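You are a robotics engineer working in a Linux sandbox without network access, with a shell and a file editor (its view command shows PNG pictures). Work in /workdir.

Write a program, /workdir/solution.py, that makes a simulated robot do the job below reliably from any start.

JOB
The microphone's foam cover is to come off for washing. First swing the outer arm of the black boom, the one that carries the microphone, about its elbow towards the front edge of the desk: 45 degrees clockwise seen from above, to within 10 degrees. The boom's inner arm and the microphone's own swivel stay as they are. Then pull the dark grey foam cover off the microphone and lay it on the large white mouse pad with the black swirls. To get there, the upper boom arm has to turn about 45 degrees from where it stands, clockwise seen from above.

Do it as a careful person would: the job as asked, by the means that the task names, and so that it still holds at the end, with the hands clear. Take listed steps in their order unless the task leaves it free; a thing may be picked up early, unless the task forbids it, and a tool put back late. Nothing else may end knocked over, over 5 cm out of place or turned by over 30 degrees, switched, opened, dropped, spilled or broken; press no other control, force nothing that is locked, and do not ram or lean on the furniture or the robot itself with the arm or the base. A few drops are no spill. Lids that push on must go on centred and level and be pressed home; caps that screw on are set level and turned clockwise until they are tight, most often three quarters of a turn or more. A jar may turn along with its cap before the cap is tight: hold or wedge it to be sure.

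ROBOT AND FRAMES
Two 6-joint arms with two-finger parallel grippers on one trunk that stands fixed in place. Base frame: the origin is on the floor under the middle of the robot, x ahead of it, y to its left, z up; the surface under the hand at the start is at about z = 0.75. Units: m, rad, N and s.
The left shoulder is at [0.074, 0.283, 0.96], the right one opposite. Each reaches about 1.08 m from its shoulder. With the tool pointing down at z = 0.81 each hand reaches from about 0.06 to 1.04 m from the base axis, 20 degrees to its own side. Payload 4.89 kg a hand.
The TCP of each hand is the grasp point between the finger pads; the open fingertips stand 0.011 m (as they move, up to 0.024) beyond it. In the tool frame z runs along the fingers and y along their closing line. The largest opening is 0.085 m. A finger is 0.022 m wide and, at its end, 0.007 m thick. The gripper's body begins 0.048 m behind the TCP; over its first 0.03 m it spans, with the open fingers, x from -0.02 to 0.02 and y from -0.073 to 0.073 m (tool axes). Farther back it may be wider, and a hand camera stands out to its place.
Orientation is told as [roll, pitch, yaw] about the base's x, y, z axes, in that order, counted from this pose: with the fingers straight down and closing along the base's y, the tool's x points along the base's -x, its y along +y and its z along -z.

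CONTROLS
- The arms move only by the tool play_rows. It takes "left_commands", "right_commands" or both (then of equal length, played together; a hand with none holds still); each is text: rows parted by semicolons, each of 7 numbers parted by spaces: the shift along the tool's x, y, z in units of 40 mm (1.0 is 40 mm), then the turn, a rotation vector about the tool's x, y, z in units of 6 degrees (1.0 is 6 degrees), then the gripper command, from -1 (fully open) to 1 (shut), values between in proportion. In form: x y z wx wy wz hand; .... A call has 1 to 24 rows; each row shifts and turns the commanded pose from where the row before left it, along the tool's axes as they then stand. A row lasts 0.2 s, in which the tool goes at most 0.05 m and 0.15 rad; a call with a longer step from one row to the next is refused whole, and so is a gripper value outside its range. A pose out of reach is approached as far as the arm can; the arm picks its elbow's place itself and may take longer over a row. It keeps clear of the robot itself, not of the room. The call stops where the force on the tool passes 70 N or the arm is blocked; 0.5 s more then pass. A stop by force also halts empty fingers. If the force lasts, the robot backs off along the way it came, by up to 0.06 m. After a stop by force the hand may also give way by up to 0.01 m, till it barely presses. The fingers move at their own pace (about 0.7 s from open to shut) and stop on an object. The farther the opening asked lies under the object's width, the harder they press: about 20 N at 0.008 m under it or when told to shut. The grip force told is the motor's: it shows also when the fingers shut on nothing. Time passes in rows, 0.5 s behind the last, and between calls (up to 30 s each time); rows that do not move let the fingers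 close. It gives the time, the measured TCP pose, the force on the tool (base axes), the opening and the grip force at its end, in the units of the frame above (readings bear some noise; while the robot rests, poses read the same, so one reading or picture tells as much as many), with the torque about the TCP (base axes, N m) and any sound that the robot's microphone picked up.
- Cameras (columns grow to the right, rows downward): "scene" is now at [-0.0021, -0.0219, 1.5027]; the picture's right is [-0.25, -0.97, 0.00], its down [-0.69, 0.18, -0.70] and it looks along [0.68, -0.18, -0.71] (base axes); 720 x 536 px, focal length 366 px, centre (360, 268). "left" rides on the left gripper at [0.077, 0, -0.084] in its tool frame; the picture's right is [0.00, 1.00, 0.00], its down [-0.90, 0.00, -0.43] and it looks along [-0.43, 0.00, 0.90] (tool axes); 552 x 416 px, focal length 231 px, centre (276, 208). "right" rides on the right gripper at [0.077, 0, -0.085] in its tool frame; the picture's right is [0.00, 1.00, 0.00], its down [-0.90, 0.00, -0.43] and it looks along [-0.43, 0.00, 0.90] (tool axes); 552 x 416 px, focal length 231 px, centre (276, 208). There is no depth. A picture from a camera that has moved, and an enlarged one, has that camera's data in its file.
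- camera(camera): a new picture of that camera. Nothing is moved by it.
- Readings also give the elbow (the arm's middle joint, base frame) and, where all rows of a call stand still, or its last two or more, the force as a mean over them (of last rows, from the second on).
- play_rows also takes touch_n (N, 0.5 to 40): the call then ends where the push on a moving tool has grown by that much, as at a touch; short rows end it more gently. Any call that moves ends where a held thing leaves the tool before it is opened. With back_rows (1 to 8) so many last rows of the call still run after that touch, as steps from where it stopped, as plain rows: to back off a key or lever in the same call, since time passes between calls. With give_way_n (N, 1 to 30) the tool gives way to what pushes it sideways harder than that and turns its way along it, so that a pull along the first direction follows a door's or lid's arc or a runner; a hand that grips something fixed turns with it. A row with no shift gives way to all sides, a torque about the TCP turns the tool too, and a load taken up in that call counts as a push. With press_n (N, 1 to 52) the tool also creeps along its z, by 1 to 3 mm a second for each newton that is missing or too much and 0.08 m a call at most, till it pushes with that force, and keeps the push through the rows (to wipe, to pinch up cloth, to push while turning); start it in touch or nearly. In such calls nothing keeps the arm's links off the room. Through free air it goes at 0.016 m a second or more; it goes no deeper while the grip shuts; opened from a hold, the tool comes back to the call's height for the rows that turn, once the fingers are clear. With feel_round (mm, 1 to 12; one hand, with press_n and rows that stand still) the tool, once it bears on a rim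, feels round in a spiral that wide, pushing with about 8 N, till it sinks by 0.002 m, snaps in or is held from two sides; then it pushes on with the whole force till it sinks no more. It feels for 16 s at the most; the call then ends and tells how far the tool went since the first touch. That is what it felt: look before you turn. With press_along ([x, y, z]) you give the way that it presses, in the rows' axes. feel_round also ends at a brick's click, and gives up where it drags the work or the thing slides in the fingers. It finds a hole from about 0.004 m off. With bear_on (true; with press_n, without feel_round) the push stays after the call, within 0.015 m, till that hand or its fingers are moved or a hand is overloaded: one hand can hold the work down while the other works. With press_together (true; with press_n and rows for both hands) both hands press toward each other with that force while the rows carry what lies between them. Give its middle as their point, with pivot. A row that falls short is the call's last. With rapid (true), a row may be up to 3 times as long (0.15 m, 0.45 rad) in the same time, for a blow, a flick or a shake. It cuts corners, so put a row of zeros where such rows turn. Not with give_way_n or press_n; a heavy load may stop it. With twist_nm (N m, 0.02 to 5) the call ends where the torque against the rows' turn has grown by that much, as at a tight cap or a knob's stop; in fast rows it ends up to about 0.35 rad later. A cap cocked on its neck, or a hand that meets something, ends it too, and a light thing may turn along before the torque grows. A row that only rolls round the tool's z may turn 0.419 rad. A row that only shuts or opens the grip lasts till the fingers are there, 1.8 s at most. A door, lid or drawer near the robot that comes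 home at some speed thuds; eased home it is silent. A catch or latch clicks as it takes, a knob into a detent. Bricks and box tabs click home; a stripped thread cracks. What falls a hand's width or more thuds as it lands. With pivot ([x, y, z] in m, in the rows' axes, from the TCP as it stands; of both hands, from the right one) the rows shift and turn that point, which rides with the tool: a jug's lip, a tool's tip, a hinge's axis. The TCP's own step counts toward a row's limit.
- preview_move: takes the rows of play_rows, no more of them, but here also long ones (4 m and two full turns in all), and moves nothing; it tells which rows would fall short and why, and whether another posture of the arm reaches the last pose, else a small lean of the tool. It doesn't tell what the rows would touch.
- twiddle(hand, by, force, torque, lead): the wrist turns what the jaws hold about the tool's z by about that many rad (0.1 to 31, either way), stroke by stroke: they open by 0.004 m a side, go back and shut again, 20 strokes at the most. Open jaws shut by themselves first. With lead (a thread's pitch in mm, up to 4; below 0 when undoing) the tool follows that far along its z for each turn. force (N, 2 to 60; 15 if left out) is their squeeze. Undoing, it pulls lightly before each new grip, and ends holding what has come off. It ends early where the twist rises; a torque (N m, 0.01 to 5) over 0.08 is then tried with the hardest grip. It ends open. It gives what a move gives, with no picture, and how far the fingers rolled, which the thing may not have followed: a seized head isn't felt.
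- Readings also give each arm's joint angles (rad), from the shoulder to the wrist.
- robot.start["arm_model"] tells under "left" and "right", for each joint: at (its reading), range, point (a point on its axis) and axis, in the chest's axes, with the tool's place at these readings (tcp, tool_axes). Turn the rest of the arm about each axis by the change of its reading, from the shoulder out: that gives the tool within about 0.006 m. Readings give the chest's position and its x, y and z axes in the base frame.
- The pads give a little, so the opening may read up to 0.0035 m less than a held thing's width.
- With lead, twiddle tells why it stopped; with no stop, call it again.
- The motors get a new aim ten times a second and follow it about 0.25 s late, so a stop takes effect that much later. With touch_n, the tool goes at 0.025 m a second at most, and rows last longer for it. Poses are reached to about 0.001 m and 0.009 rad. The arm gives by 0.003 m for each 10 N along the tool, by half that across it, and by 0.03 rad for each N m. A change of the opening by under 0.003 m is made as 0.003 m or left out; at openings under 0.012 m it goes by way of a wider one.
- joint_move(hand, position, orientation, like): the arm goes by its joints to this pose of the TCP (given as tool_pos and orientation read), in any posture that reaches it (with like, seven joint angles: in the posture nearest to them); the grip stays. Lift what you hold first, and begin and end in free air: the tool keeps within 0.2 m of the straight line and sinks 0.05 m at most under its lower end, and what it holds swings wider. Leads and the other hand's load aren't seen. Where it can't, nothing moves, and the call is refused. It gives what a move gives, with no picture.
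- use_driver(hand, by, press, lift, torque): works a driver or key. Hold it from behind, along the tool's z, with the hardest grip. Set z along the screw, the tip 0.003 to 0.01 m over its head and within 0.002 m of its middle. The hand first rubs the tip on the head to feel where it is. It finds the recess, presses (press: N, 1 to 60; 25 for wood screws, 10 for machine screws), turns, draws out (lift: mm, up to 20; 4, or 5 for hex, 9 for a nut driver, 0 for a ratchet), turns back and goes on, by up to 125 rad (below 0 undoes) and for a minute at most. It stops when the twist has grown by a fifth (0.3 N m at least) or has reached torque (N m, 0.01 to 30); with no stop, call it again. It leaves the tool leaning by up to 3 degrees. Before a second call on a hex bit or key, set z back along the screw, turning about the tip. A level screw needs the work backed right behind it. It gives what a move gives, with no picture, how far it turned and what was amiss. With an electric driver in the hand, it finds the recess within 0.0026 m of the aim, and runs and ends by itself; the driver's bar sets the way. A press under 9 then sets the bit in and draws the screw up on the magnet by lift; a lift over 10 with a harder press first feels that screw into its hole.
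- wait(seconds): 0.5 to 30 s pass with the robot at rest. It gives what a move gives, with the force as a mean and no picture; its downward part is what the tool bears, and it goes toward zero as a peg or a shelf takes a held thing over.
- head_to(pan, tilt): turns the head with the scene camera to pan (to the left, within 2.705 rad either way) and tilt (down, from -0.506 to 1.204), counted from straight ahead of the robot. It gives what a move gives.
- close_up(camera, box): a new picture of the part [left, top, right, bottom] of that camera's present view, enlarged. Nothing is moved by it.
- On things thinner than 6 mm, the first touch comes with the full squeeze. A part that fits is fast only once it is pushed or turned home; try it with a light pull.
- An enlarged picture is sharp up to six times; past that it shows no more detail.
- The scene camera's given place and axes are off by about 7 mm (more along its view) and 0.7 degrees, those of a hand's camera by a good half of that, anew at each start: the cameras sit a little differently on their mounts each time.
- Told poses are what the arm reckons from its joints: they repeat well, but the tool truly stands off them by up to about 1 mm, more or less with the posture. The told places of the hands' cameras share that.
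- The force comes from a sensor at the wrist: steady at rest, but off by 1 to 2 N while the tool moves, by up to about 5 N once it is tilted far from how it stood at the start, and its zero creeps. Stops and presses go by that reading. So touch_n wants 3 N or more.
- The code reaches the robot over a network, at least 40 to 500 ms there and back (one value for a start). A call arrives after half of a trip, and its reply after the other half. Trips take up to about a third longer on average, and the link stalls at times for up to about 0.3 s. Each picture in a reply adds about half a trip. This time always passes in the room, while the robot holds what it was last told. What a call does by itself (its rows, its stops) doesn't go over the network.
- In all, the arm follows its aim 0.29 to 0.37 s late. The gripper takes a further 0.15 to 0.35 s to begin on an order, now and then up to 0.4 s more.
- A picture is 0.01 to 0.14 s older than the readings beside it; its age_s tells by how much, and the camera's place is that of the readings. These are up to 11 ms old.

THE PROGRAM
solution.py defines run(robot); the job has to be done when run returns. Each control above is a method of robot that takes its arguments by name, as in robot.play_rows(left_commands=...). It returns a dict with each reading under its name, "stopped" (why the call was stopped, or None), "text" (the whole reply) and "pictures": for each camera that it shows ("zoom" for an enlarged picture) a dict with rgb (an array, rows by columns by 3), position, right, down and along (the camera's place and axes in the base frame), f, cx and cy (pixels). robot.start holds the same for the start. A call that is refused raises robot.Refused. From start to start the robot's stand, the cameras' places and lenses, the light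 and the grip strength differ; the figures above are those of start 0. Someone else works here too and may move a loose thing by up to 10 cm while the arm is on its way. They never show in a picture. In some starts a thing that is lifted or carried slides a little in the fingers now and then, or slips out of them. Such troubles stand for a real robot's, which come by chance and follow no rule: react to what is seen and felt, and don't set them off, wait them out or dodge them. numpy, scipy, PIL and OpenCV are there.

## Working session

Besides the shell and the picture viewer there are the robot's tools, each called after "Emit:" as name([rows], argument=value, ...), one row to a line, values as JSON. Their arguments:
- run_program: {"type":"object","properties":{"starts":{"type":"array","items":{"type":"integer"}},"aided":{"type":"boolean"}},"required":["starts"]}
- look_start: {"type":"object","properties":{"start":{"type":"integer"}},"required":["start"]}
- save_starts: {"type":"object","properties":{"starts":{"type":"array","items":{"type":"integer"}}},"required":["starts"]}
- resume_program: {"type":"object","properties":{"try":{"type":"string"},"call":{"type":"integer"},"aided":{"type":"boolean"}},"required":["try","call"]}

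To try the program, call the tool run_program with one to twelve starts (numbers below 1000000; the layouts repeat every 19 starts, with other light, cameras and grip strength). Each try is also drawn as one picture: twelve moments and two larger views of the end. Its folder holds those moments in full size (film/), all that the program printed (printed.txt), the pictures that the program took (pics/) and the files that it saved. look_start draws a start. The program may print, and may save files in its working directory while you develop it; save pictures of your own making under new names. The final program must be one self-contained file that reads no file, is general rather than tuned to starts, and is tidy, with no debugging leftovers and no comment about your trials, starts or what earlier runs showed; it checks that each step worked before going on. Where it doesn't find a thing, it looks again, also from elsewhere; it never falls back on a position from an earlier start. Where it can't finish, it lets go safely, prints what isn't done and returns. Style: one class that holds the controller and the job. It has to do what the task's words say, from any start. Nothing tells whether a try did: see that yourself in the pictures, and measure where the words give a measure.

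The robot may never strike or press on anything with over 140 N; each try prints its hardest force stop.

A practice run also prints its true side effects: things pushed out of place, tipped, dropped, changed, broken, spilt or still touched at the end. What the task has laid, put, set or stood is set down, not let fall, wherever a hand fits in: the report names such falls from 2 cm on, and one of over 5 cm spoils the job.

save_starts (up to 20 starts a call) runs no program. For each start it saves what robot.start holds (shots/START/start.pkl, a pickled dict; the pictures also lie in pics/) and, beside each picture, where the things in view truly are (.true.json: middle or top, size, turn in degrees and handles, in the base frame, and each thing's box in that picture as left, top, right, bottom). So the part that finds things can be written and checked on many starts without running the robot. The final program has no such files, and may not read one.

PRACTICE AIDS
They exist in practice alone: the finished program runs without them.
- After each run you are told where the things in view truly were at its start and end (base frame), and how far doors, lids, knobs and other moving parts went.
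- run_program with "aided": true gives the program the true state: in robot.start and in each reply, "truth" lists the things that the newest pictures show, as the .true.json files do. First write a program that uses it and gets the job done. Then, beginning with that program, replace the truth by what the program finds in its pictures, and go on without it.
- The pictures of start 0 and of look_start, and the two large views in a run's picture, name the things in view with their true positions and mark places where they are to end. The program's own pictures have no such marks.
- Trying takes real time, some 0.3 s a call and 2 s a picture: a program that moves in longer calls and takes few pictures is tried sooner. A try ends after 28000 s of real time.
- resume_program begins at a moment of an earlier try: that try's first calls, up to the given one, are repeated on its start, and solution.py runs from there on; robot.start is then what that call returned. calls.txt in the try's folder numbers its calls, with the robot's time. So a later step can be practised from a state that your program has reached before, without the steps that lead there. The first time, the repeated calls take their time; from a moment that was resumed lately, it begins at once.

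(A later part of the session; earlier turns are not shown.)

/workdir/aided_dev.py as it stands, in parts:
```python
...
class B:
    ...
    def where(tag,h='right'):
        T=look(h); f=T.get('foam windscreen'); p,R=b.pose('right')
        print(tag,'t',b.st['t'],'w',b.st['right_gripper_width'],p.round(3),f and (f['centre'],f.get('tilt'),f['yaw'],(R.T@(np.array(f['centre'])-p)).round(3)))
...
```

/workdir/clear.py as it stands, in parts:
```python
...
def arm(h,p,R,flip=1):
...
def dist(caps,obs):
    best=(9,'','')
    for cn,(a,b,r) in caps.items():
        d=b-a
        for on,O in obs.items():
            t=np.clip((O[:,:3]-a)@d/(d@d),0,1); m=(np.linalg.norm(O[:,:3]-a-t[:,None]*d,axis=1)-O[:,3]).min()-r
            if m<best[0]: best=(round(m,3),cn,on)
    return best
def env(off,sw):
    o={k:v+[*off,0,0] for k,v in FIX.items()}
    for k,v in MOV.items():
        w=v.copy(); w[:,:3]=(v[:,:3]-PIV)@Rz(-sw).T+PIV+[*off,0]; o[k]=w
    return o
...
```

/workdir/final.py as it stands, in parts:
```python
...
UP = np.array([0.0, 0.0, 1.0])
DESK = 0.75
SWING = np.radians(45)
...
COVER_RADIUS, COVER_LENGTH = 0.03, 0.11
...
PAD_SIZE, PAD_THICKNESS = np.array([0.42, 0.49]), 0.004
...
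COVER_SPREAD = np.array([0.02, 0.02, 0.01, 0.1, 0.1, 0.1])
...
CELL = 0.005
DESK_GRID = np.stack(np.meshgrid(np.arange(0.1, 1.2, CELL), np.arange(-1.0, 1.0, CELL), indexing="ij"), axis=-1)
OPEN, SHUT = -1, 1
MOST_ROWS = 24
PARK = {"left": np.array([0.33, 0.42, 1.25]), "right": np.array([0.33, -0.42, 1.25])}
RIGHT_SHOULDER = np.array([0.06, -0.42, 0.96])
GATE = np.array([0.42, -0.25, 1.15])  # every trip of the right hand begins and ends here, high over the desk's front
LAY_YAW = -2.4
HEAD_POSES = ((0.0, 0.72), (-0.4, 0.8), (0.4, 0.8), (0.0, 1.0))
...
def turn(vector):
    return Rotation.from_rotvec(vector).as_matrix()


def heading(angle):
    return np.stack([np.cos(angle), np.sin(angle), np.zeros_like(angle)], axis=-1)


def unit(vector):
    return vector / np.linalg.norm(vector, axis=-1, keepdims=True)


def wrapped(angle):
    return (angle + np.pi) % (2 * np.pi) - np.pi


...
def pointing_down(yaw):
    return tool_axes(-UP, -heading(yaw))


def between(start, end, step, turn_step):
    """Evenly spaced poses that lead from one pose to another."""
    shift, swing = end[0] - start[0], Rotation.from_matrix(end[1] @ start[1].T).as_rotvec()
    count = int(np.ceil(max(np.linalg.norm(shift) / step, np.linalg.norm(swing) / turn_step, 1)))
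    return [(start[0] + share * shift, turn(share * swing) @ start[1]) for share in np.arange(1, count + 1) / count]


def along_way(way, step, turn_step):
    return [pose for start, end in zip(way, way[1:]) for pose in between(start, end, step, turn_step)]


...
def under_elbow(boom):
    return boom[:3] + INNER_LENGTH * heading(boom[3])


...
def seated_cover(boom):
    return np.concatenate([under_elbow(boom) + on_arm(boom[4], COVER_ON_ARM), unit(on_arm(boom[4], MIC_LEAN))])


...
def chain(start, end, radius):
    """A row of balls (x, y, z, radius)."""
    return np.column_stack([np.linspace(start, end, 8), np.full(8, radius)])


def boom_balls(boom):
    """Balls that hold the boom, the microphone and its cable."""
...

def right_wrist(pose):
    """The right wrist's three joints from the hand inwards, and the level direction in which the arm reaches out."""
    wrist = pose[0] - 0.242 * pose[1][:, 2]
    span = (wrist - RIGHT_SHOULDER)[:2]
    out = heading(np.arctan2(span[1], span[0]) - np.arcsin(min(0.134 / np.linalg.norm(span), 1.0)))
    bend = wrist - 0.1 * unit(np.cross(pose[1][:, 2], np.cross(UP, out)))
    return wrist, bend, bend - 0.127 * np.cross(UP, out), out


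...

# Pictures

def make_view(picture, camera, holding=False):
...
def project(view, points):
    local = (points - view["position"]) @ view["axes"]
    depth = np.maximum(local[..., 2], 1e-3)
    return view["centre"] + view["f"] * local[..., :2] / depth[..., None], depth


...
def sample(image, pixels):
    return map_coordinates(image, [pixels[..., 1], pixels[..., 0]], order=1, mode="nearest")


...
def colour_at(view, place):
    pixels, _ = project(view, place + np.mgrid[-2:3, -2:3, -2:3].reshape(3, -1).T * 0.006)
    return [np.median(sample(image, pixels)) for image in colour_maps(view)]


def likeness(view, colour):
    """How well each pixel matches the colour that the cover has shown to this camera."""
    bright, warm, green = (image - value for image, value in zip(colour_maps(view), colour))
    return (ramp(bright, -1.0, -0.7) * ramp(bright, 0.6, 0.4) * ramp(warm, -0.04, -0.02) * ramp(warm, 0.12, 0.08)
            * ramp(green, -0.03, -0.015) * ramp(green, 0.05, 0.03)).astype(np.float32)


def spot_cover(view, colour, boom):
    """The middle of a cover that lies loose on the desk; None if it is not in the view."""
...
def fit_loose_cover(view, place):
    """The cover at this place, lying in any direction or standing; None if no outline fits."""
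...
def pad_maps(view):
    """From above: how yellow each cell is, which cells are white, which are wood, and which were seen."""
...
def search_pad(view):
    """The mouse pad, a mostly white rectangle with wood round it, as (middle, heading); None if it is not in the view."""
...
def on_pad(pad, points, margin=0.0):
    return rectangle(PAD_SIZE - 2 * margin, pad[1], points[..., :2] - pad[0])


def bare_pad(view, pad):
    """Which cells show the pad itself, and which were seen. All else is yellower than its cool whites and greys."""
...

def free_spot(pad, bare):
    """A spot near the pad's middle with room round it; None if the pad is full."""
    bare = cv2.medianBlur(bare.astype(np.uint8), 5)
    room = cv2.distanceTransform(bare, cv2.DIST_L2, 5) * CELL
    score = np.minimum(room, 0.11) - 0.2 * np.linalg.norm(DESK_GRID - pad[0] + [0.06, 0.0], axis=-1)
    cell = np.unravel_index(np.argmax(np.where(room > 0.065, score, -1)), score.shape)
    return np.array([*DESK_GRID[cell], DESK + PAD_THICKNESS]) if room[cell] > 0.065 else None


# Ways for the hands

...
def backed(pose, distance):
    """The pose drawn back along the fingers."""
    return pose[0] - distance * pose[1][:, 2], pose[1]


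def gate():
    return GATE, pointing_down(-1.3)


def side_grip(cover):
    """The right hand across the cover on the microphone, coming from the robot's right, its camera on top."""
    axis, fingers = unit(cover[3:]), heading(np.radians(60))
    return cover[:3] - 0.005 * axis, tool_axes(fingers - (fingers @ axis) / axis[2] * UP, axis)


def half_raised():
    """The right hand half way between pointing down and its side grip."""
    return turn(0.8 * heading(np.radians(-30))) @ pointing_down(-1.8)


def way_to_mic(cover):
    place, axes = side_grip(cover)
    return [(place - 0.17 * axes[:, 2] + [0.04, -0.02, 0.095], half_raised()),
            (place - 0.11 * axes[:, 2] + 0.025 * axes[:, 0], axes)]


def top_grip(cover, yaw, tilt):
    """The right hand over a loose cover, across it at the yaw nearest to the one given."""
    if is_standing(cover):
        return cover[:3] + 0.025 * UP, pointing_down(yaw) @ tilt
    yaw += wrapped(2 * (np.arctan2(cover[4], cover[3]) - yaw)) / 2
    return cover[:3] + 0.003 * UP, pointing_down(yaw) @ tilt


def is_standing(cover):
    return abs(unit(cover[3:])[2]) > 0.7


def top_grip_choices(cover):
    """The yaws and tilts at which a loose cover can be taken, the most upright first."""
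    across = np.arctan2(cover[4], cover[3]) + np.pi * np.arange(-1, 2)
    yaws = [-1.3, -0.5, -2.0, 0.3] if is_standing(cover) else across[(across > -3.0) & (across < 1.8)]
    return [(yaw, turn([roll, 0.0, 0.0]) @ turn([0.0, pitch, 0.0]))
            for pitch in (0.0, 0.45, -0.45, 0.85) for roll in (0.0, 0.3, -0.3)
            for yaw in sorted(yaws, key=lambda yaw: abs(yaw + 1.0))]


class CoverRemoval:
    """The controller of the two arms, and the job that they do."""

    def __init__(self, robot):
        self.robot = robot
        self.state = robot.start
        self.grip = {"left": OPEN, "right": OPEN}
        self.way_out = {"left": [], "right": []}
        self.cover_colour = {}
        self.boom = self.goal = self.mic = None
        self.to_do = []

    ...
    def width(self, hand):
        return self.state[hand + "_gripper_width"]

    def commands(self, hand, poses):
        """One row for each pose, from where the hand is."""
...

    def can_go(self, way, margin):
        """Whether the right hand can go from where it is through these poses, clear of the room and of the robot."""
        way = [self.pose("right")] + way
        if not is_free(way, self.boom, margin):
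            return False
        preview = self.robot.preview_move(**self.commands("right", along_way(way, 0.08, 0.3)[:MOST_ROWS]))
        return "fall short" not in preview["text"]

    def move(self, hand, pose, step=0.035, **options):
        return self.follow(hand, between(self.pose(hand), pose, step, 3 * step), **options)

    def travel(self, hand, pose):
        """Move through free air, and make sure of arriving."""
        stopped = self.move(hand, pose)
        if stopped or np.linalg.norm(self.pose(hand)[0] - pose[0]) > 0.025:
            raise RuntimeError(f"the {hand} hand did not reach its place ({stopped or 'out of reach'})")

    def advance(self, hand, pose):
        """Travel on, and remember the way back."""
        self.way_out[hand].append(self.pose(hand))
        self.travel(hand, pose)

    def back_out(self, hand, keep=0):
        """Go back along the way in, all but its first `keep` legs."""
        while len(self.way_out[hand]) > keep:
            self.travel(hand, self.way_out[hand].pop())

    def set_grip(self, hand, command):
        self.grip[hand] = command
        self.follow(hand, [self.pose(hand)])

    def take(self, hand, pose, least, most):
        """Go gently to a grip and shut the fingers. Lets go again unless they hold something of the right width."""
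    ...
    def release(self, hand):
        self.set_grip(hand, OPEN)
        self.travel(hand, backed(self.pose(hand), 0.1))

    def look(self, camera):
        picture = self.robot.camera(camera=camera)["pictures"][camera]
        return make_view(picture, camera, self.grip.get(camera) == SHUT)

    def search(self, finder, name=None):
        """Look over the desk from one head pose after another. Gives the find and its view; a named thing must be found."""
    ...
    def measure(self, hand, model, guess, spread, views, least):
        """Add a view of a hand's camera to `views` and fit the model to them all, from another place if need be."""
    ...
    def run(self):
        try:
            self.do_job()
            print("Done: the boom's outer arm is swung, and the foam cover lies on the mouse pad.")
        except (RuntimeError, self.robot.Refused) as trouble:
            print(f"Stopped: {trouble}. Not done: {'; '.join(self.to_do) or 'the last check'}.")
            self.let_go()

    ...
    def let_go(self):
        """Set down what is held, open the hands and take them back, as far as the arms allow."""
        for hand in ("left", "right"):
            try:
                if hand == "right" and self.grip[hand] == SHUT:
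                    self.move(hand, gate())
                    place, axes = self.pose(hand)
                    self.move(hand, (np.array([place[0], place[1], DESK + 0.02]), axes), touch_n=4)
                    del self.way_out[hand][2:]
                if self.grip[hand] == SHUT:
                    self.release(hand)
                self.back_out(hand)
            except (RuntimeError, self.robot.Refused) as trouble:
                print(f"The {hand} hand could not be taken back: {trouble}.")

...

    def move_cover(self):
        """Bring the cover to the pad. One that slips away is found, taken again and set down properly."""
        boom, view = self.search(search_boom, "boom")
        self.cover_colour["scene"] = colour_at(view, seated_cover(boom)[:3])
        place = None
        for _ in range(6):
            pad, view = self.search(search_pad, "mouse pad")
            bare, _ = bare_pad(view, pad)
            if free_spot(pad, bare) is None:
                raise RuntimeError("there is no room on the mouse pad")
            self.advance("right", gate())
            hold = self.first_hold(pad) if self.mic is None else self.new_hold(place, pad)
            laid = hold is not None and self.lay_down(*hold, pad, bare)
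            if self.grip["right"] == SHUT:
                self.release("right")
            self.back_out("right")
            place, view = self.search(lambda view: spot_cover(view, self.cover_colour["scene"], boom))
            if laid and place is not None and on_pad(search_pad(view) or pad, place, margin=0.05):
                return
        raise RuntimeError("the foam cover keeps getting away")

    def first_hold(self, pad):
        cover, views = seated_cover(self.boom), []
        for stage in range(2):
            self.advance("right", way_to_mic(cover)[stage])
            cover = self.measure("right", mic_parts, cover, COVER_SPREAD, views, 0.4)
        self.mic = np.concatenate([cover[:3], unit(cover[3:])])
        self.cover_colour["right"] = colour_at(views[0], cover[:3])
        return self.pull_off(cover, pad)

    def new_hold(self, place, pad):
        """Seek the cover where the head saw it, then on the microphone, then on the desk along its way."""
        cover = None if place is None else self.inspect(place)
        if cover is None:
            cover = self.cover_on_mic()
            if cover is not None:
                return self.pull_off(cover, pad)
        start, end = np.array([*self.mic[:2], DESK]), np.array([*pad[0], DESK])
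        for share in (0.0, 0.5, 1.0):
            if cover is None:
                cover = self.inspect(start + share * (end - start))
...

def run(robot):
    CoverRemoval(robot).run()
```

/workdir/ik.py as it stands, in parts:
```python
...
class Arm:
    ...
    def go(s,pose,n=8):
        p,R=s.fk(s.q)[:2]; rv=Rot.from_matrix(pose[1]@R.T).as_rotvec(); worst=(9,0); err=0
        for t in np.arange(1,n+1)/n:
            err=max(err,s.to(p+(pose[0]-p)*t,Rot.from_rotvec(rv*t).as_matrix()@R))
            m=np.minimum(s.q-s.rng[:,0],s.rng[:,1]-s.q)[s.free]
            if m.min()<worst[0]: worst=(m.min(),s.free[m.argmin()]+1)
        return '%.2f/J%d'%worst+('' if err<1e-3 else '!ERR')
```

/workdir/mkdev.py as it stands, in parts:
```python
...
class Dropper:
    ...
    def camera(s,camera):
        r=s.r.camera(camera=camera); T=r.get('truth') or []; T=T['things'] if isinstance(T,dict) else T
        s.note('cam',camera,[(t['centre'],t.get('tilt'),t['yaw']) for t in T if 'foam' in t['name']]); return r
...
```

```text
truly, at the start (base frame, m): upper boom arm middle [0.721, 0.152, 0.902], turned to 0.0 degrees (shut 0.0, open 60.0); foam windscreen middle [0.61, -0.076, 1.011], turned -88.0 degrees; mouse pad surface top [0.71, -0.409, 0.754], turned -90.0 degrees; mute call key middle [0.583, 0.401, 1.193], slid to -0.0 (shut 0.0, open 0.002); share call key middle [0.584, 0.4, 1.174], slid to -0.0 (shut 0.0, open 0.002); join call key middle [0.583, 0.401, 1.218], slid to -0.0 (shut 0.0, open 0.002); hand call key middle [0.593, 0.375, 1.194], slid to -0.0 (shut 0.0, open 0.002); next call key middle [0.593, 0.375, 1.175], slid to -0.0 (shut 0.0, open 0.002); leave call key middle [0.592, 0.376, 1.219], slid to -0.0 (shut 0.0, open 0.002); alert volume dial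 middle [0.648, 0.367, 1.183], turned to 200.0 degrees (shut 0.0, open 270.0); stream volume dial middle [0.643, 0.361, 1.214], turned to 200.0 degrees (shut 0.0, open 270.0); script speed dial middle [0.638, 0.355, 1.245], turned to 200.0 degrees (shut 0.0, open 270.0); fill light dial middle [0.633, 0.349, 1.276], turned to 200.0 degrees (shut 0.0, open 270.0); key light dial middle [0.628, 0.343, 1.307], turned to 200.0 degrees (shut 0.0, open 270.0); alert deck key middle [0.702, 0.326, 1.206], slid to -0.0 (shut 0.0, open 0.002); go live deck key middle [0.706, 0.331, 1.182], slid to -0.0 (shut 0.0, open 0.002)
truly, at the end (base frame, m): upper boom arm middle [0.643, 0.275, 0.902], turned to 44.8 degrees (shut 0.0, open 60.0); foam windscreen middle [0.655, -0.46, 0.783], turned 132.0 degrees; mouse pad surface top [0.71, -0.409, 0.754], turned -90.0 degrees; join call key middle [0.583, 0.401, 1.218], slid to -0.0 (shut 0.0, open 0.002); mute call key middle [0.583, 0.401, 1.193], slid to -0.0 (shut 0.0, open 0.002); share call key middle [0.584, 0.4, 1.174], slid to -0.0 (shut 0.0, open 0.002); leave call key middle [0.592, 0.376, 1.219], slid to -0.0 (shut 0.0, open 0.002); hand call key middle [0.593, 0.375, 1.194], slid to -0.0 (shut 0.0, open 0.002); next call key middle [0.593, 0.375, 1.175], slid to -0.0 (shut 0.0, open 0.002); fill light dial middle [0.633, 0.349, 1.276], turned to 200.0 degrees (shut 0.0, open 270.0); key light dial middle [0.628, 0.343, 1.307], turned to 200.0 degrees (shut 0.0, open 270.0); script speed dial middle [0.638, 0.355, 1.245], turned to 200.0 degrees (shut 0.0, open 270.0); stream volume dial middle [0.643, 0.361, 1.214], turned to 200.0 degrees (shut 0.0, open 270.0); alert volume dial middle [0.648, 0.367, 1.183], turned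 to 200.0 degrees (shut 0.0, open 270.0); guest deck key middle [0.691, 0.313, 1.277], slid to -0.0 (shut 0.0, open 0.002); starting deck key middle [0.687, 0.308, 1.301], slid to -0.0 (shut 0.0, open 0.002)
truly, parts that move: upper boom arm turns from 0 (shut) to 60 (open) degrees: 0 at the start, 0 to 44.8 on the way, 44.8 at the end; mute call key slides from 0 (shut) to 2 (open) mm: -0 at the start, -0 to -0 on the way, -0 at the end; share call key slides from 0 (shut) to 2 (open) mm: -0 at the start, -0 to -0 on the way, -0 at the end; join call key slides from 0 (shut) to 2 (open) mm: -0 at the start, -0 to -0 on the way, -0 at the end; hand call key slides from 0 (shut) to 2 (open) mm: -0 at the start, -0 to -0 on the way, -0 at the end; next call key slides from 0 (shut) to 2 (open) mm: -0 at the start, -0 to -0 on the way, -0 at the end; leave call key slides from 0 (shut) to 2 (open) mm: -0 at the start, -0 to -0 on the way, -0 at the end; alert volume dial turns from 0 (shut) to 270 (open) degrees: 200 at the start, 200 to 200 on the way, 200 at the end
Done: the boom's outer arm is swung, and the foam cover lies on the mouse pad.

start 29: the program ran to its end; ended at 121 s after 57 calls; force stops 0; side effects: none; picture: runs/012_start29/film.png
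truly, at the start (base frame, m): upper boom arm middle [0.721, 0.202, 0.902], turned to 0.0 degrees (shut 0.0, open 60.0); foam windscreen middle [0.61, -0.026, 1.011], turned -88.0 degrees; mouse pad surface top [0.71, -0.359, 0.754], turned -90.0 degrees; leave call key middle [0.592, 0.426, 1.219], slid to -0.0 (shut 0.0, open 0.002); join call key middle [0.583, 0.451, 1.218], slid to -0.0 (shut 0.0, open 0.002); hand call key middle [0.593, 0.425, 1.194], slid to -0.0 (shut 0.0, open 0.002); mute call key middle [0.583, 0.451, 1.193], slid to -0.0 (shut 0.0, open 0.002); next call key middle [0.593, 0.425, 1.175], slid to -0.0 (shut 0.0, open 0.002); share call key middle [0.584, 0.45, 1.174], slid to -0.0 (shut 0.0, open 0.002); key light dial middle [0.628, 0.393, 1.307], turned to 200.0 degrees (shut 0.0, open 270.0); fill light dial middle [0.633, 0.399, 1.276], turned to 200.0 degrees (shut 0.0, open 270.0); script speed dial middle [0.638, 0.405, 1.245], turned to 200.0 degrees (shut 0.0, open 270.0); stream volume dial middle [0.643, 0.411, 1.214], turned to 200.0 degrees (shut 0.0, open 270.0); alert volume dial middle [0.648, 0.417, 1.183], turned to 200.0 degrees (shut 0.0, open 270.0); starting deck key middle [0.687, 0.358, 1.301], slid to -0.0 (shut 0.0, open 0.002); guest deck key middle [0.691, 0.363, 1.277], slid to -0.0 (shut 0.0, open 0.002)
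truly, at the end (base frame, m): upper boom arm middle [0.642, 0.327, 0.902], turned to 45.4 degrees (shut 0.0, open 60.0); foam windscreen middle [0.655, -0.401, 0.783], turned 132.0 degrees; mouse pad surface top [0.71, -0.359, 0.754], turned -90.0 degrees; join call key middle [0.583, 0.451, 1.218], slid to -0.0 (shut 0.0, open 0.002); mute call key middle [0.583, 0.451, 1.193], slid to -0.0 (shut 0.0, open 0.002); leave call key middle [0.592, 0.426, 1.219], slid to -0.0 (shut 0.0, open 0.002); share call key middle [0.584, 0.45, 1.174], slid to -0.0 (shut 0.0, open 0.002); hand call key middle [0.593, 0.425, 1.194], slid to -0.0 (shut 0.0, open 0.002); next call key middle [0.593, 0.425, 1.175], slid to -0.0 (shut 0.0, open 0.002); fill light dial middle [0.633, 0.399, 1.276], turned to 200.0 degrees (shut 0.0, open 270.0); key light dial middle [0.628, 0.393, 1.307], turned to 200.0 degrees (shut 0.0, open 270.0); script speed dial middle [0.638, 0.405, 1.245], turned to 200.0 degrees (shut 0.0, open 270.0); stream volume dial middle [0.643, 0.411, 1.214], turned to 200.0 degrees (shut 0.0, open 270.0); alert volume dial middle [0.648, 0.417, 1.183], turned to 200.0 degrees (shut 0.0, open 270.0); microphone middle [0.423, 0.232, 0.953], turned to 0.3 degrees (shut 0.0, open -45.0); starting deck key middle [0.687, 0.358, 1.301], slid to -0.0 (shut 0.0, open 0.002)
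truly, parts that move: upper boom arm turns from 0 (shut) to 60 (open) degrees: 0 at the start, 0 to 45.5 on the way, 45.4 at the end; leave call key slides from 0 (shut) to 2 (open) mm: -0 at the start, -0 to -0 on the way, -0 at the end; join call key slides from 0 (shut) to 2 (open) mm: -0 at the start, -0 to -0 on the way, -0 at the end; hand call key slides from 0 (shut) to 2 (open) mm: -0 at the start, -0 to -0 on the way, -0 at the end; mute call key slides from 0 (shut) to 2 (open) mm: -0 at the start, -0 to -0 on the way, -0 at the end; next call key slides from 0 (shut) to 2 (open) mm: -0 at the start, -0 to -0 on the way, -0 at the end; share call key slides from 0 (shut) to 2 (open) mm: -0 at the start, -0 to -0 on the way, -0 at the end; key light dial turns from 0 (shut) to 270 (open) degrees: 200 at the start, 200 to 200 on the way, 200 at the end
Done: the boom's outer arm is swung, and the foam cover lies on the mouse pad.

start 30: the program ran to its end; ended at 124 s after 57 calls; force stops 0; side effects: none; picture: runs/012_start30/film.png
truly, at the start (base frame, m): upper boom arm middle [0.721, 0.152, 0.902], turned to 0.0 degrees (shut 0.0, open 60.0); foam windscreen middle [0.61, -0.075, 1.011], turned -88.0 degrees; mouse pad surface top [0.71, -0.409, 0.754], turned -90.0 degrees; leave call key middle [0.592, 0.376, 1.219], slid to -0.0 (shut 0.0, open 0.002); join call key middle [0.583, 0.401, 1.218], slid to -0.0 (shut 0.0, open 0.002); hand call key middle [0.593, 0.375, 1.194], slid to -0.0 (shut 0.0, open 0.002); mute call key middle [0.583, 0.401, 1.193], slid to -0.0 (shut 0.0, open 0.002); next call key middle [0.593, 0.375, 1.175], slid to -0.0 (shut 0.0, open 0.002); share call key middle [0.583, 0.4, 1.174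], slid to -0.0 (shut 0.0, open 0.002); key light dial middle [0.628, 0.343, 1.307], turned to 200.0 degrees (shut 0.0, open 270.0); alert volume dial middle [0.648, 0.367, 1.183], turned to 200.0 degrees (shut 0.0, open 270.0); guest deck key middle [0.691, 0.313, 1.277], slid to -0.0 (shut 0.0, open 0.002); starting deck key middle [0.687, 0.308, 1.301], slid to -0.0 (shut 0.0, open 0.002); key light deck key middle [0.695, 0.317, 1.253], slid to -0.0 (shut 0.0, open 0.002); cam on deck key middle [0.699, 0.322, 1.229], slid to -0.0 (shut 0.0, open 0.002); alert deck key middle [0.702, 0.326, 1.206], slid to -0.0 (shut 0.0, open 0.002)
truly, at the end (base frame, m): upper boom arm middle [0.641, 0.276, 0.902], turned to 45.0 degrees (shut 0.0, open 60.0); foam windscreen middle [0.65, -0.459, 0.783], turned 132.0 degrees; mouse pad surface top [0.71, -0.409, 0.754], turned -90.0 degrees; join call key middle [0.583, 0.401, 1.218], slid to -0.0 (shut 0.0, open 0.002); mute call key middle [0.583, 0.401, 1.193], slid to -0.0 (shut 0.0, open 0.002); share call key middle [0.583, 0.4, 1.174], slid to -0.0 (shut 0.0, open 0.002); leave call key middle [0.592, 0.376, 1.219], slid to -0.0 (shut 0.0, open 0.002); hand call key middle [0.593, 0.375, 1.194], slid to -0.0 (shut 0.0, open 0.002); next call key middle [0.593, 0.375, 1.175], slid to -0.0 (shut 0.0, open 0.002); fill light dial middle [0.633, 0.349, 1.276], turned to 200.0 degrees (shut 0.0, open 270.0); key light dial middle [0.628, 0.343, 1.307], turned to 200.0 degrees (shut 0.0, open 270.0); script speed dial middle [0.638, 0.355, 1.245], turned to 200.0 degrees (shut 0.0, open 270.0); stream volume dial middle [0.643, 0.361, 1.214], turned to 200.0 degrees (shut 0.0, open 270.0); alert volume dial middle [0.648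, 0.367, 1.183], turned to 200.0 degrees (shut 0.0, open 270.0); guest deck key middle [0.691, 0.313, 1.277], slid to -0.0 (shut 0.0, open 0.002); starting deck key middle [0.687, 0.308, 1.301], slid to -0.0 (shut 0.0, open 0.002)
truly, parts that move: upper boom arm turns from 0 (shut) to 60 (open) degrees: 0 at the start, 0 to 45.2 on the way, 45 at the end; leave call key slides from 0 (shut) to 2 (open) mm: -0 at the start, -0 to -0 on the way, -0 at the end; join call key slides from 0 (shut) to 2 (open) mm: -0 at the start, -0 to -0 on the way, -0 at the end; hand call key slides from 0 (shut) to 2 (open) mm: -0 at the start, -0 to -0 on the way, -0 at the end; mute call key slides from 0 (shut) to 2 (open) mm: -0 at the start, -0 to -0 on the way, -0 at the end; next call key slides from 0 (shut) to 2 (open) mm: -0 at the start, -0 to -0 on the way, -0 at the end; share call key slides from 0 (shut) to 2 (open) mm: -0 at the start, -0 to -0 on the way, -0 at the end; key light dial turns from 0 (shut) to 270 (open) degrees: 200 at the start, 200 to 200 on the way, 200 at the end
Done: the boom's outer arm is swung, and the foam cover lies on the mouse pad.
```

```bash
cd /workdir && cp final.py final_v2.py && cat runs/012_start27/printed.txt | tail -3
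```

```text
Done: the boom's outer arm is swung, and the foam cover lies on the mouse pad.
```

View /workdir/runs/012_start27/film.png

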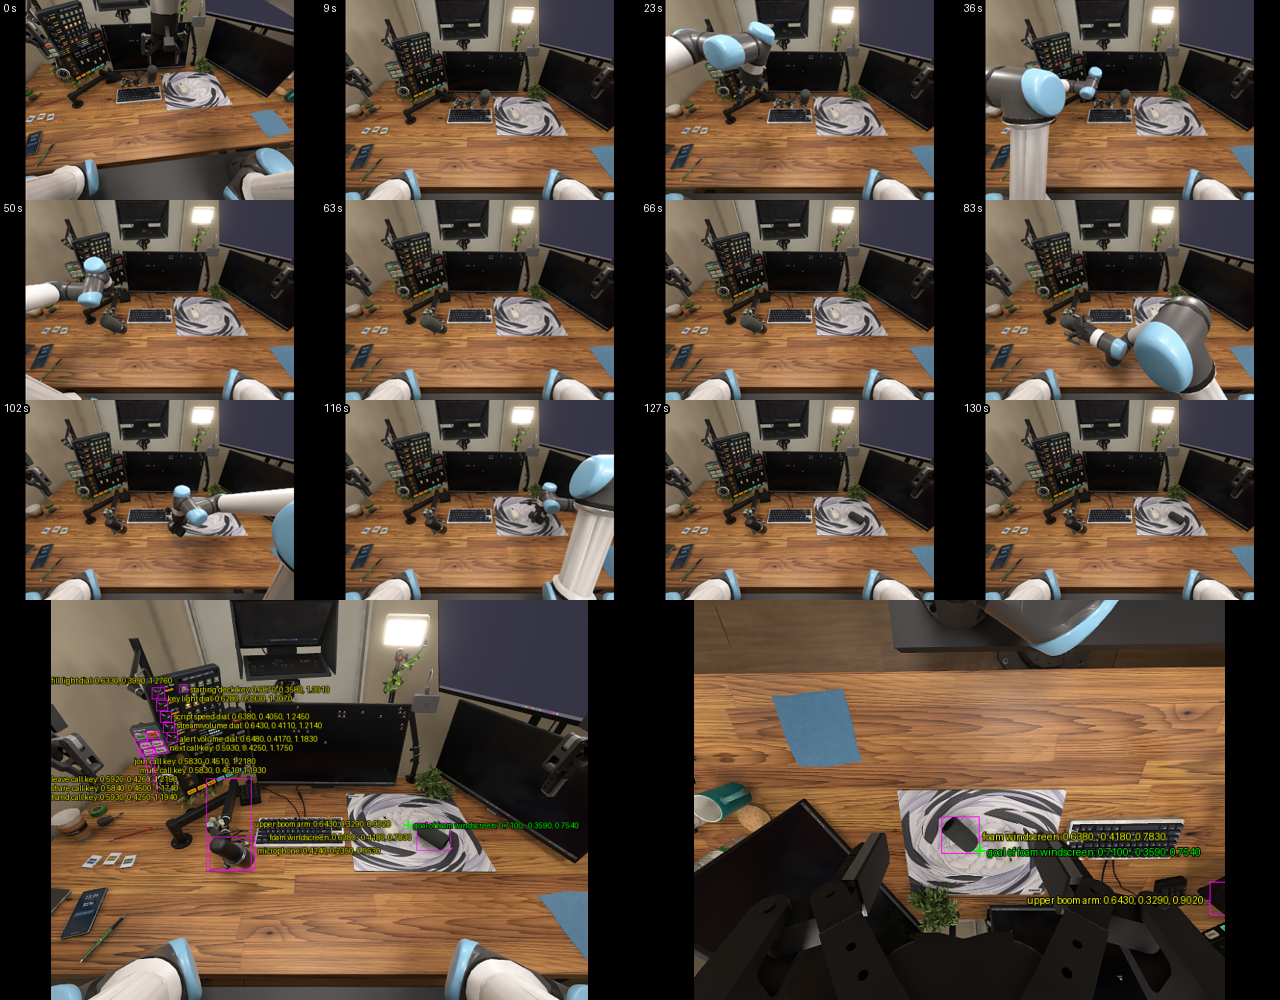

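```bash
cd /workdir && python3 - <<'E'
s=open('final.py').read()
def rep(a,b):
    global s
    assert s.count(a)==1,(s.count(a),a)
    s=s.replace(a,b)
def rep_between(a,b,new):
    global s
    assert s.count(a)==1 and s.count(b)==1,(a,b)
    i,j=s.index(a),s.index(b); s=s[:i]+new+s[j:]

rep('''RIGHT_SHOULDER = np.array([0.06, -0.42, 0.96])
GATE = np.array([0.42, -0.25, 1.15])  # every trip of the right hand begins and ends here, high over the desk's front
''','''SIDE = {"left": 1, "right": -1}
SHOULDER = {"left": np.array([0.06, 0.42, 0.96]), "right": np.array([0.06, -0.42, 0.96])}
GATE = {"left": np.array([0.32, 0.38, 1.2]), "right": np.array([0.42, -0.25, 1.15])}
''')

rep_between('def right_wrist(pose):','# Pictures\n','''def wrist_joints(hand, pose):
    """The wrist's three joints from the hand inwards, and the level direction in which the arm reaches out."""
    wrist = pose[0] - 0.242 * pose[1][:, 2]
    span = (wrist - SHOULDER[hand])[:2]
    out = heading(np.arctan2(span[1], span[0]) + SIDE[hand] * np.arcsin(min(0.134 / np.linalg.norm(span), 1.0)))
    bend = wrist - 0.1 * unit(np.cross(pose[1][:, 2], np.cross(UP, out)))
    return wrist, bend, bend + SIDE[hand] * 0.127 * np.cross(UP, out), out


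def in_reach(hand, pose):
    """Whether the arm gets there without stretching out, folding up or winding its wrist to the limit."""
    wrist, bend, forearm, _ = wrist_joints(hand, pose)
    x, y, _ = (wrist - bend) @ pose[1]
    return (abs(np.arctan2(y, -x)) < 2.9 and np.linalg.norm((wrist - SHOULDER[hand])[:2]) > 0.18
            and 0.15 < np.linalg.norm(forearm - SHOULDER[hand]) < 0.8)


def hand_balls(hand, pose):
    """Balls that hold the hand with its camera, its wrist and the end of its forearm."""
    place, (x, y, z) = pose[0], pose[1].T
    wrist, bend, forearm, out = wrist_joints(hand, pose)
    return np.vstack([chain(place - 0.04 * y, place + 0.04 * y, 0.02),
                      chain(place - 0.06 * z - 0.05 * y, place - 0.06 * z + 0.05 * y, 0.028),
                      chain(place - 0.1 * z, place - 0.1 * z + 0.08 * x, 0.03),
                      chain(place - 0.11 * z, wrist, 0.045), chain(wrist, bend, 0.05), chain(bend, forearm, 0.05),
                      chain(forearm, forearm - 0.2 * out + 0.05 * UP, 0.045)])


def is_free(hand, way, boom, margin):
    """Whether the hand can go through these poses, clear of the boom and of the screens and panels behind it."""
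    poses = along_way(way, 0.04, 0.3)
    if not all(in_reach(hand, pose) for pose in poses):
        return False
    own, things = np.vstack([hand_balls(hand, pose) for pose in poses]), boom_balls(boom)
    ahead, left = (own[:, :2] + own[:, 3:] - under_elbow(boom)[:2]).T
    behind = (ahead > 0.03) | ((ahead > -0.27) & (left > -0.11) & (own[:, 2] > DESK + 0.14))
    return not behind.any() and np.min(cdist(own[:, :3], things[:, :3]) - own[:, 3:] - things[:, 3]) > margin


''')

rep_between('def free_spot(pad, bare):','# Ways for the hands','''def free_spot(bare, wish, height):
    """A spot with room round it among the bare cells, near the one wished for; None if there is no room."""
    bare = cv2.medianBlur(bare.astype(np.uint8), 5)
    room = cv2.distanceTransform(bare, cv2.DIST_L2, 5) * CELL
    score = np.minimum(room, 0.11) - 0.2 * np.linalg.norm(DESK_GRID - wish, axis=-1)
    cell = np.unravel_index(np.argmax(np.where(room > 0.065, score, -1)), score.shape)
    return np.array([*DESK_GRID[cell], height]) if room[cell] > 0.065 else None


def spot_on_pad(pad, bare):
    return free_spot(bare, pad[0] - [0.06, 0.0], DESK + PAD_THICKNESS)


''')
rep('''def gate():
    return GATE, pointing_down(-1.3)
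''','''def gate(hand):
    """Every trip for the cover begins and ends here, high over the desk's front."""
    return GATE[hand], pointing_down(1.3 * SIDE[hand])
''')
rep('"""The right hand over a loose cover, across','"""The hand over a loose cover, across')
rep_between('def top_grip_choices(cover):','class CoverRemoval','''def top_grip_choices(hand, cover):
    """The yaws and tilts at which a loose cover can be taken, the most upright first."""
    easy = 1.3 * SIDE[hand]
    across = wrapped(np.arctan2(cover[4], cover[3]) - easy + np.array([0.0, np.pi]))
    return [(easy + twist, turn([roll, 0.0, 0.0]) @ turn([0.0, pitch, 0.0]))
            for pitch in (0.0, 0.45, -0.45, 0.85) for roll in (0.0, 0.3, -0.3)
            for twist in ((0.0, 0.8, -0.8, 1.6, -1.6) if is_standing(cover) else sorted(across, key=abs))]


''')
rep('''        self.boom = self.goal = self.mic = None
''','''        self.boom = self.goal = self.mic = self.pad = None
''')
rep_between('    def can_go(self, way, margin):','    def move(self, hand, pose','''    def can_go(self, hand, way, margin):
        """Whether the hand can go from where it is through these poses, clear of the room and of the robot."""
        way = [self.pose(hand)] + way
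        if not is_free(hand, way, self.boom, margin):
            return False
        preview = self.robot.preview_move(**self.commands(hand, along_way(way, 0.08, 0.3)[:MOST_ROWS]))
        return "fall short" not in preview["text"]

''')
rep('''                if hand == "right" and self.grip[hand] == SHUT:
                    self.move(hand, gate())
''','''                if self.grip[hand] == SHUT and self.mic is not None and self.width(hand) > 0.035:
                    self.move(hand, gate(hand))
''')
i=s.index('    def move_cover(self):'); j=s.index('def run(robot):')
s=s[:i]+'''    def move_cover(self):
        """Bring the cover to the pad. One that slips away is found, taken again and set down properly."""
        boom, view = self.search(search_boom, "boom")
        self.cover_colour["scene"] = colour_at(view, seated_cover(boom)[:3])
        place = None
        for _ in range(6):
            passed = place is not None and place[1] > self.mic[1] - 0.03 and self.pass_along(place, view)
            laid = not passed and self.bring_to_pad(place)
            place, view = self.search(lambda view: spot_cover(view, self.cover_colour["scene"], boom))
            if laid and place is not None and on_pad(search_pad(view) or self.pad, place, margin=0.05):
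                return
        raise RuntimeError("the foam cover keeps getting away")

    def bring_to_pad(self, place):
        """One trip of the right hand. True if it has laid the cover down."""
        self.pad, view = self.search(search_pad, "mouse pad")
        bare, _ = bare_pad(view, self.pad)
        if spot_on_pad(self.pad, bare) is None:
            raise RuntimeError("there is no room on the mouse pad")
        self.advance("right", gate("right"))
        hold = self.first_hold() if self.mic is None else self.new_hold(place)
        laid = hold is not None and self.lay_on_pad(*hold, bare)
        self.end_trip("right")
        return laid

    def end_trip(self, hand):
        if self.grip[hand] == SHUT:
            self.release(hand)
        self.back_out(hand)

    def first_hold(self):
        cover, views = seated_cover(self.boom), []
        for stage in range(2):
            self.advance("right", way_to_mic(cover)[stage])
            cover = self.measure("right", mic_parts, cover, COVER_SPREAD, views, 0.4)
        self.mic = np.concatenate([cover[:3], unit(cover[3:])])
        self.cover_colour["right"] = colour_at(views[0], cover[:3])
        return self.pull_off(cover)

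    def holding(self, hand):
        self.set_grip(hand, SHUT)
        return self.width(hand) > 0.015

    def carry(self, hand, *way):
        """Move the held cover through these poses. False if it has slipped out."""
        for pose in way:
            for _ in range(3):
                stopped = self.move(hand, pose, 0.022)
                if (stopped or self.width(hand) < 0.025) and not self.holding(hand):
                    return False
                if not stopped:
                    break
            else:
                raise RuntimeError(f"the {hand} hand is held up ({stopped})")
        return True

    def pull_off(self, cover):
        """Draw the cover off along the microphone's axis and bring it down to carrying height.

        A hold is the hand's tilt and its height with the cover at rest below it; None if the cover got away."""
        if not self.take("right", side_grip(cover), 0.025, 0.068):
            return None
        del self.way_out["right"][2:]
        axes = self.pose("right")[1]
        clear = self.mic[:3] + 0.145 * self.mic[3:]
        if self.move("right", (clear, axes), 0.01, touch_n=20) or not self.holding("right"):
            return None
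        low = np.array([(clear[0] + self.pad[0][0]) / 2 - 0.05, clear[1] - 0.38, DESK + 0.12])
        if self.carry("right", (clear + [0.06, -0.2, -0.03], half_raised()), (low, pointing_down(LAY_YAW))):
            return np.eye(3), COVER_RADIUS
        return None

    def lower(self, hand, rest):
        """Lower the cover by touch. True if it bears with the hand about at the pose `rest`."""
        touched = self.move(hand, (rest[0] - 0.022 * UP, rest[1]), 0.01, touch_n=4)
        return self.holding(hand) and bool(touched) and self.pose(hand)[0][2] < rest[0][2] + 0.03

    def lay_on_pad(self, tilt, height, bare):
        """Lay the cover on a spot that the hand's camera shows to be free. False if it has slipped out."""
        axes = pointing_down(LAY_YAW) @ tilt
        spot = spot_on_pad(self.pad, bare)
        for _ in range(3):
            if not self.carry("right", (spot + (height + 0.1) * UP + 0.1 * heading(LAY_YAW), axes)):
                return False
            bare_now, seen = bare_pad(self.look("right"), self.pad)
            bare = np.where(seen, bare_now, bare)
            spot = spot_on_pad(self.pad, bare)
            if spot is None:
                break
            hover = spot + (height + 0.07) * UP, axes
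            if not self.carry("right", hover):
                return False
            if self.lower("right", (spot + height * UP, axes)):
                return True
            if not self.carry("right", hover):
                return False
            bare &= np.linalg.norm(DESK_GRID - spot[:2], axis=-1) > 0.03
        raise RuntimeError("there is no free place on the mouse pad")

    # Getting back a cover that has slipped away

    def new_hold(self, place):
        """Seek the cover where the head saw it, then on the microphone, then on the desk along its way."""
        cover = None if place is None else self.inspect("right", place)
        if cover is None:
            cover = self.cover_on_mic()
            if cover is not None:
                return self.pull_off(cover)
        start, end = np.array([*self.mic[:2], DESK]), np.array([*self.pad[0], DESK])
        for share in (0.0, 0.5, 1.0):
            if cover is None:
                cover = self.inspect("right", start + share * (end - start))
        if cover is None:
            raise RuntimeError("the foam cover is nowhere to be seen")
        plan = self.plan_top_grip("right", cover)
        if plan is None:
            raise RuntimeError("the foam cover lies where the hands cannot take it")
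        yaw, tilt = plan
        height = self.pick_up("right", cover, yaw, tilt)
        if height is None:
            return None
        way = [(np.array([*(cover[:2] + self.pad[0]) / 2, DESK + 0.15]), pointing_down((yaw + LAY_YAW) / 2) @ tilt)]
        if not self.can_go("right", way, 0.04):
            way = [backed(self.pose("right"), 0.1), gate("right"), (GATE["right"] - 0.25 * UP, gate("right")[1] @ tilt)]
        if not self.carry("right", *way):
            return None
        del self.way_out["right"][2:]
        return tilt, height

    def pass_along(self, place, view):
        """With the left hand, lift the cover over the microphone to the desk's middle. False if it cannot."""
        _, _, wood, _ = pad_maps(view)
        spot = free_spot(wood & (DESK_GRID[..., 0] < self.mic[0] + 0.04), self.mic[:2] - [0.05, 0.3], DESK)
        self.advance("left", gate("left"))
        cover = None if spot is None else self.inspect("left", place)
        plan = None if cover is None else self.plan_top_grip("left", cover)
        height = None if plan is None else self.pick_up("left", cover, *plan)
        if height is not None and self.carry("left", backed(self.pose("left"), 0.1), gate("left")):
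            over, axes = np.array([*spot[:2], GATE["left"][2]]), pointing_down(0.3) @ plan[1]
            self.way_out["left"][2:] = [(over, axes)]
            if self.carry("left", (over, axes), (spot + (height + 0.07) * UP, axes)):
                self.lower("left", (spot + height * UP, axes))
        self.end_trip("left")
        return plan is not None

    def cover_on_mic(self):
        """The cover if it is still on the microphone, however far up, with the hand ready beside it."""
        self.advance("right", way_to_mic(self.mic)[0])
        view = self.look("right")
        lifts = np.arange(0.0, 0.105, 0.005)
        points = self.mic[:3] + (lifts[:, None] + np.linspace(-0.05, 0.05, 11))[..., None] * self.mic[3:]
        match = sample(likeness(view, self.cover_colour["right"]), project(view, points)[0]).mean(axis=1)
        if match.max() < 0.6:
            self.back_out("right", keep=1)
            return None
        cover = self.mic + np.concatenate([lifts[np.argmax(match - lifts)] * self.mic[3:], np.zeros(3)])
        cover = self.measure("right", cover_parts, cover, np.array([0.008, 0.008, 0.02, 0.02, 0.02, 0.02]), [], 0.35)
        self.advance("right", way_to_mic(cover)[1])
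        return cover

    def inspect(self, hand, place):
        """Look at the desk round a place with a hand's camera. Gives the loose cover, if it is there."""
        for pitch, distance in ((0.0, 0.22), (0.45, 0.25), (0.85, 0.28), (0.45, 0.4)):
            lookout = backed((place, pointing_down(1.8 * SIDE[hand]) @ turn([0.0, pitch, 0.0])), distance)
            if not self.can_go(hand, [lookout], 0.03):
                continue
            self.advance(hand, lookout)
            view = self.look(hand)
            self.back_out(hand, keep=1)
            seen = spot_cover(view, self.cover_colour[hand], self.boom) if hand in self.cover_colour else place
            cover = None if seen is None else fit_loose_cover(view, seen)
            if cover is not None:
                return cover
        return None

    def plan_top_grip(self, hand, cover):
        """The yaw and tilt of the most upright grip that the hand is free to reach; None if there is none."""
        for yaw, tilt in top_grip_choices(hand, cover):
            grip = top_grip(cover, yaw, tilt)
            if self.can_go(hand, [backed(grip, 0.2), grip], 0.012):
                return yaw, tilt
        return None

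    def pick_up(self, hand, cover, yaw, tilt):
        """Take the loose cover from above and lift it. Gives the height at which it is held; None if it got away."""
        views = []
        for distance in (0.2, 0.1):
            self.advance(hand, backed(top_grip(cover, yaw, tilt), distance))
            cover = self.measure(hand, cover_parts, cover, COVER_SPREAD, views, 0.35)
        grip = top_grip(cover, yaw, tilt)
        self.travel(hand, backed(grip, 0.08))
        if self.take(hand, grip, 0.025, 0.07) and self.carry(hand, backed(grip, 0.1)):
            return COVER_LENGTH / 2 + 0.025 if is_standing(cover) else COVER_RADIUS
        return None


'''+s[j:]
open('final.py','w').write(s)
E
python3 -c "import final"; python3 -m pyflakes final.py 2>&1 | head; awk 'length>120{print FILENAME": "FNR": "length}' final.py
cat > t12.py <<'E'
from ik import *
from final import *
import clear,sys
off=[(0,0),(-.05,.1)][int(sys.argv[1])]
g=np.array([.685+off[0],.438+off[1],.75,np.radians(-42.7),np.radians(-170.7)])
mic=seated_cover(g)
E=clear.env(off,SWING); bad=0; worst=(9,)
h='left'
A=Arm(h); A.go((PARK[h],pointing_down(0))); print(A.go(gate(h))); q0=A.q.copy()
# set-down
for dx,dy in ((-.05,-.3),(-.025,-.3),(-.09,-.3),(-.025,-.24)):
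  spot=np.array([mic[0]+dx,mic[1]+dy,DESK]); out=[]
  for pitch in (0,.45,-.45,.85):
    for roll in (0,.3,-.3):
        axes=pointing_down(.3)@turn([roll,0,0])@turn([0,pitch,0]); way=[gate(h),(np.r_[spot[:2],1.2],axes),(spot+.03*UP,axes)]
        A.q=q0.copy(); r=[A.go(p,6) for p in way[1:]]
        d=min(clear.dist(clear.arm(h,*p)[0],E) for p in along_way(way,.04,.3))
        out.append('%.3f%s'%(d[0],'' if all(k[0]!='-' and 'ERR' not in k for k in r) else '!'))
  print(dx,dy,' '.join(out))
Y=np.r_[.55:.09:-.05]
print('y:   ',' '.join('%4.0f'%(y*100) for y in Y))
for x in np.r_[.3:.62:.06]:
    row=''
    for y in Y:
        n=0;look=0
        c=np.array([x+off[0],y+off[1],.78])
        for pitch,d in ((0.0, 0.22), (0.45, 0.25), (0.85, 0.28), (0.45, 0.4)):
            lo=backed((c, pointing_down(1.8) @ turn([0.0, pitch, 0.0])), d)
            if is_free(h,[gate(h),lo],g,.03):
                look+=1; A.q=q0.copy(); r=A.go(lo,5)
                if r[0]=='-' or 'ERR' in r: print('LOOK',c,pitch,r)
        for a in np.radians([-75,-45,-15,15,45,75]):
            cov=np.r_[c,heading(a)]
            p=next((p for p in top_grip_choices(h,cov) if is_free(h,[gate(h),backed(top_grip(cov,*p),.2),top_grip(cov,*p)],g,.012)),None)
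            if p is None: continue
            n+=1; gr=top_grip(cov,*p); A.q=q0.copy(); r=[A.go(backed(gr,.2),5),A.go(gr,2)]
            if any(k[0]=='-' or 'ERR' in k for k in r): bad+=1; print('BAD',c,np.degrees(a),p[0],r)
            for pose in between(gate(h),backed(gr,.2),.06,.5)+[backed(gr,.1),gr]:
                dd=clear.dist(clear.arm(h,*pose)[0],E)
                if dd[0]<worst[0]: worst=dd+(c,)
        row+='  %d/%d'%(n,look)
    print('%.2f '%x,row)
print(bad,worst)
E
python3 t12.py 0 > a0.txt 2>&1 & python3 t12.py 1 > a1.txt 2>&1; wait; cut -c1-160 a0.txt a1.txt
```

```text
python3.13: No module named pyflakes
final.py: 442: 122
final.py: 494: 124
final.py: 633: 124
1.03/J4
Traceback (most recent call last):
  File "/workdir/t12.py", line 17, in <module>
    d=min(clear.dist(clear.arm(h,*p)[0],E) for p in along_way(way,.04,.3))
  File "/workdir/t12.py", line 17, in <genexpr>
    d=min(clear.dist(clear.arm(h,*p)[0],E) for p in along_way(way,.04,.3))
                     ~~~~~~~~~~~~~~~^^^
TypeError: 'NoneType' object is not subscriptable
1.03/J4
-0.05 -0.3 0.048 -0.000 0.109 0.026 -0.045 0.075 0.103 0.076 0.148 0.024 -0.011 0.052
-0.025 -0.3 0.043 -0.015 0.104 0.029 -0.036 0.075 0.091 0.060 0.138 0.032 0.001 0.055
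-0.09 -0.3 0.061 0.022 0.119 0.018 -0.044 0.076 0.125 0.101 0.165 0.013 -0.030 0.047
-0.025 -0.24 -0.009 -0.034 0.058 -0.011 -0.064 0.042 0.049 0.034 0.087 0.015 -0.004 0.037
y:      55   50   45   40   35   30   25   20   15   10
0.30    6/4  6/4  6/4  6/4  6/4  6/4  6/4  5/3  6/2  6/2
0.36    6/4  6/4  6/4  6/4  6/4  6/4  6/4  6/3  6/3  6/3
0.42    6/4  6/4  6/4  6/4  6/4  6/4  6/3  4/3  4/3  4/2
0.48    6/4  6/4  6/4  6/4  6/4  6/4  6/3  3/3  0/3  0/2
0.54    6/3  6/3  6/3  6/3  6/3  6/3  5/3  1/3  0/3  0/2
0.60    4/0  4/0  3/0  3/0  4/0  3/0  0/0  0/0  0/0  0/0
0 (np.float64(-0.0), 'cam', 'xlr', array([0.49, 0.35, 0.78]))
```

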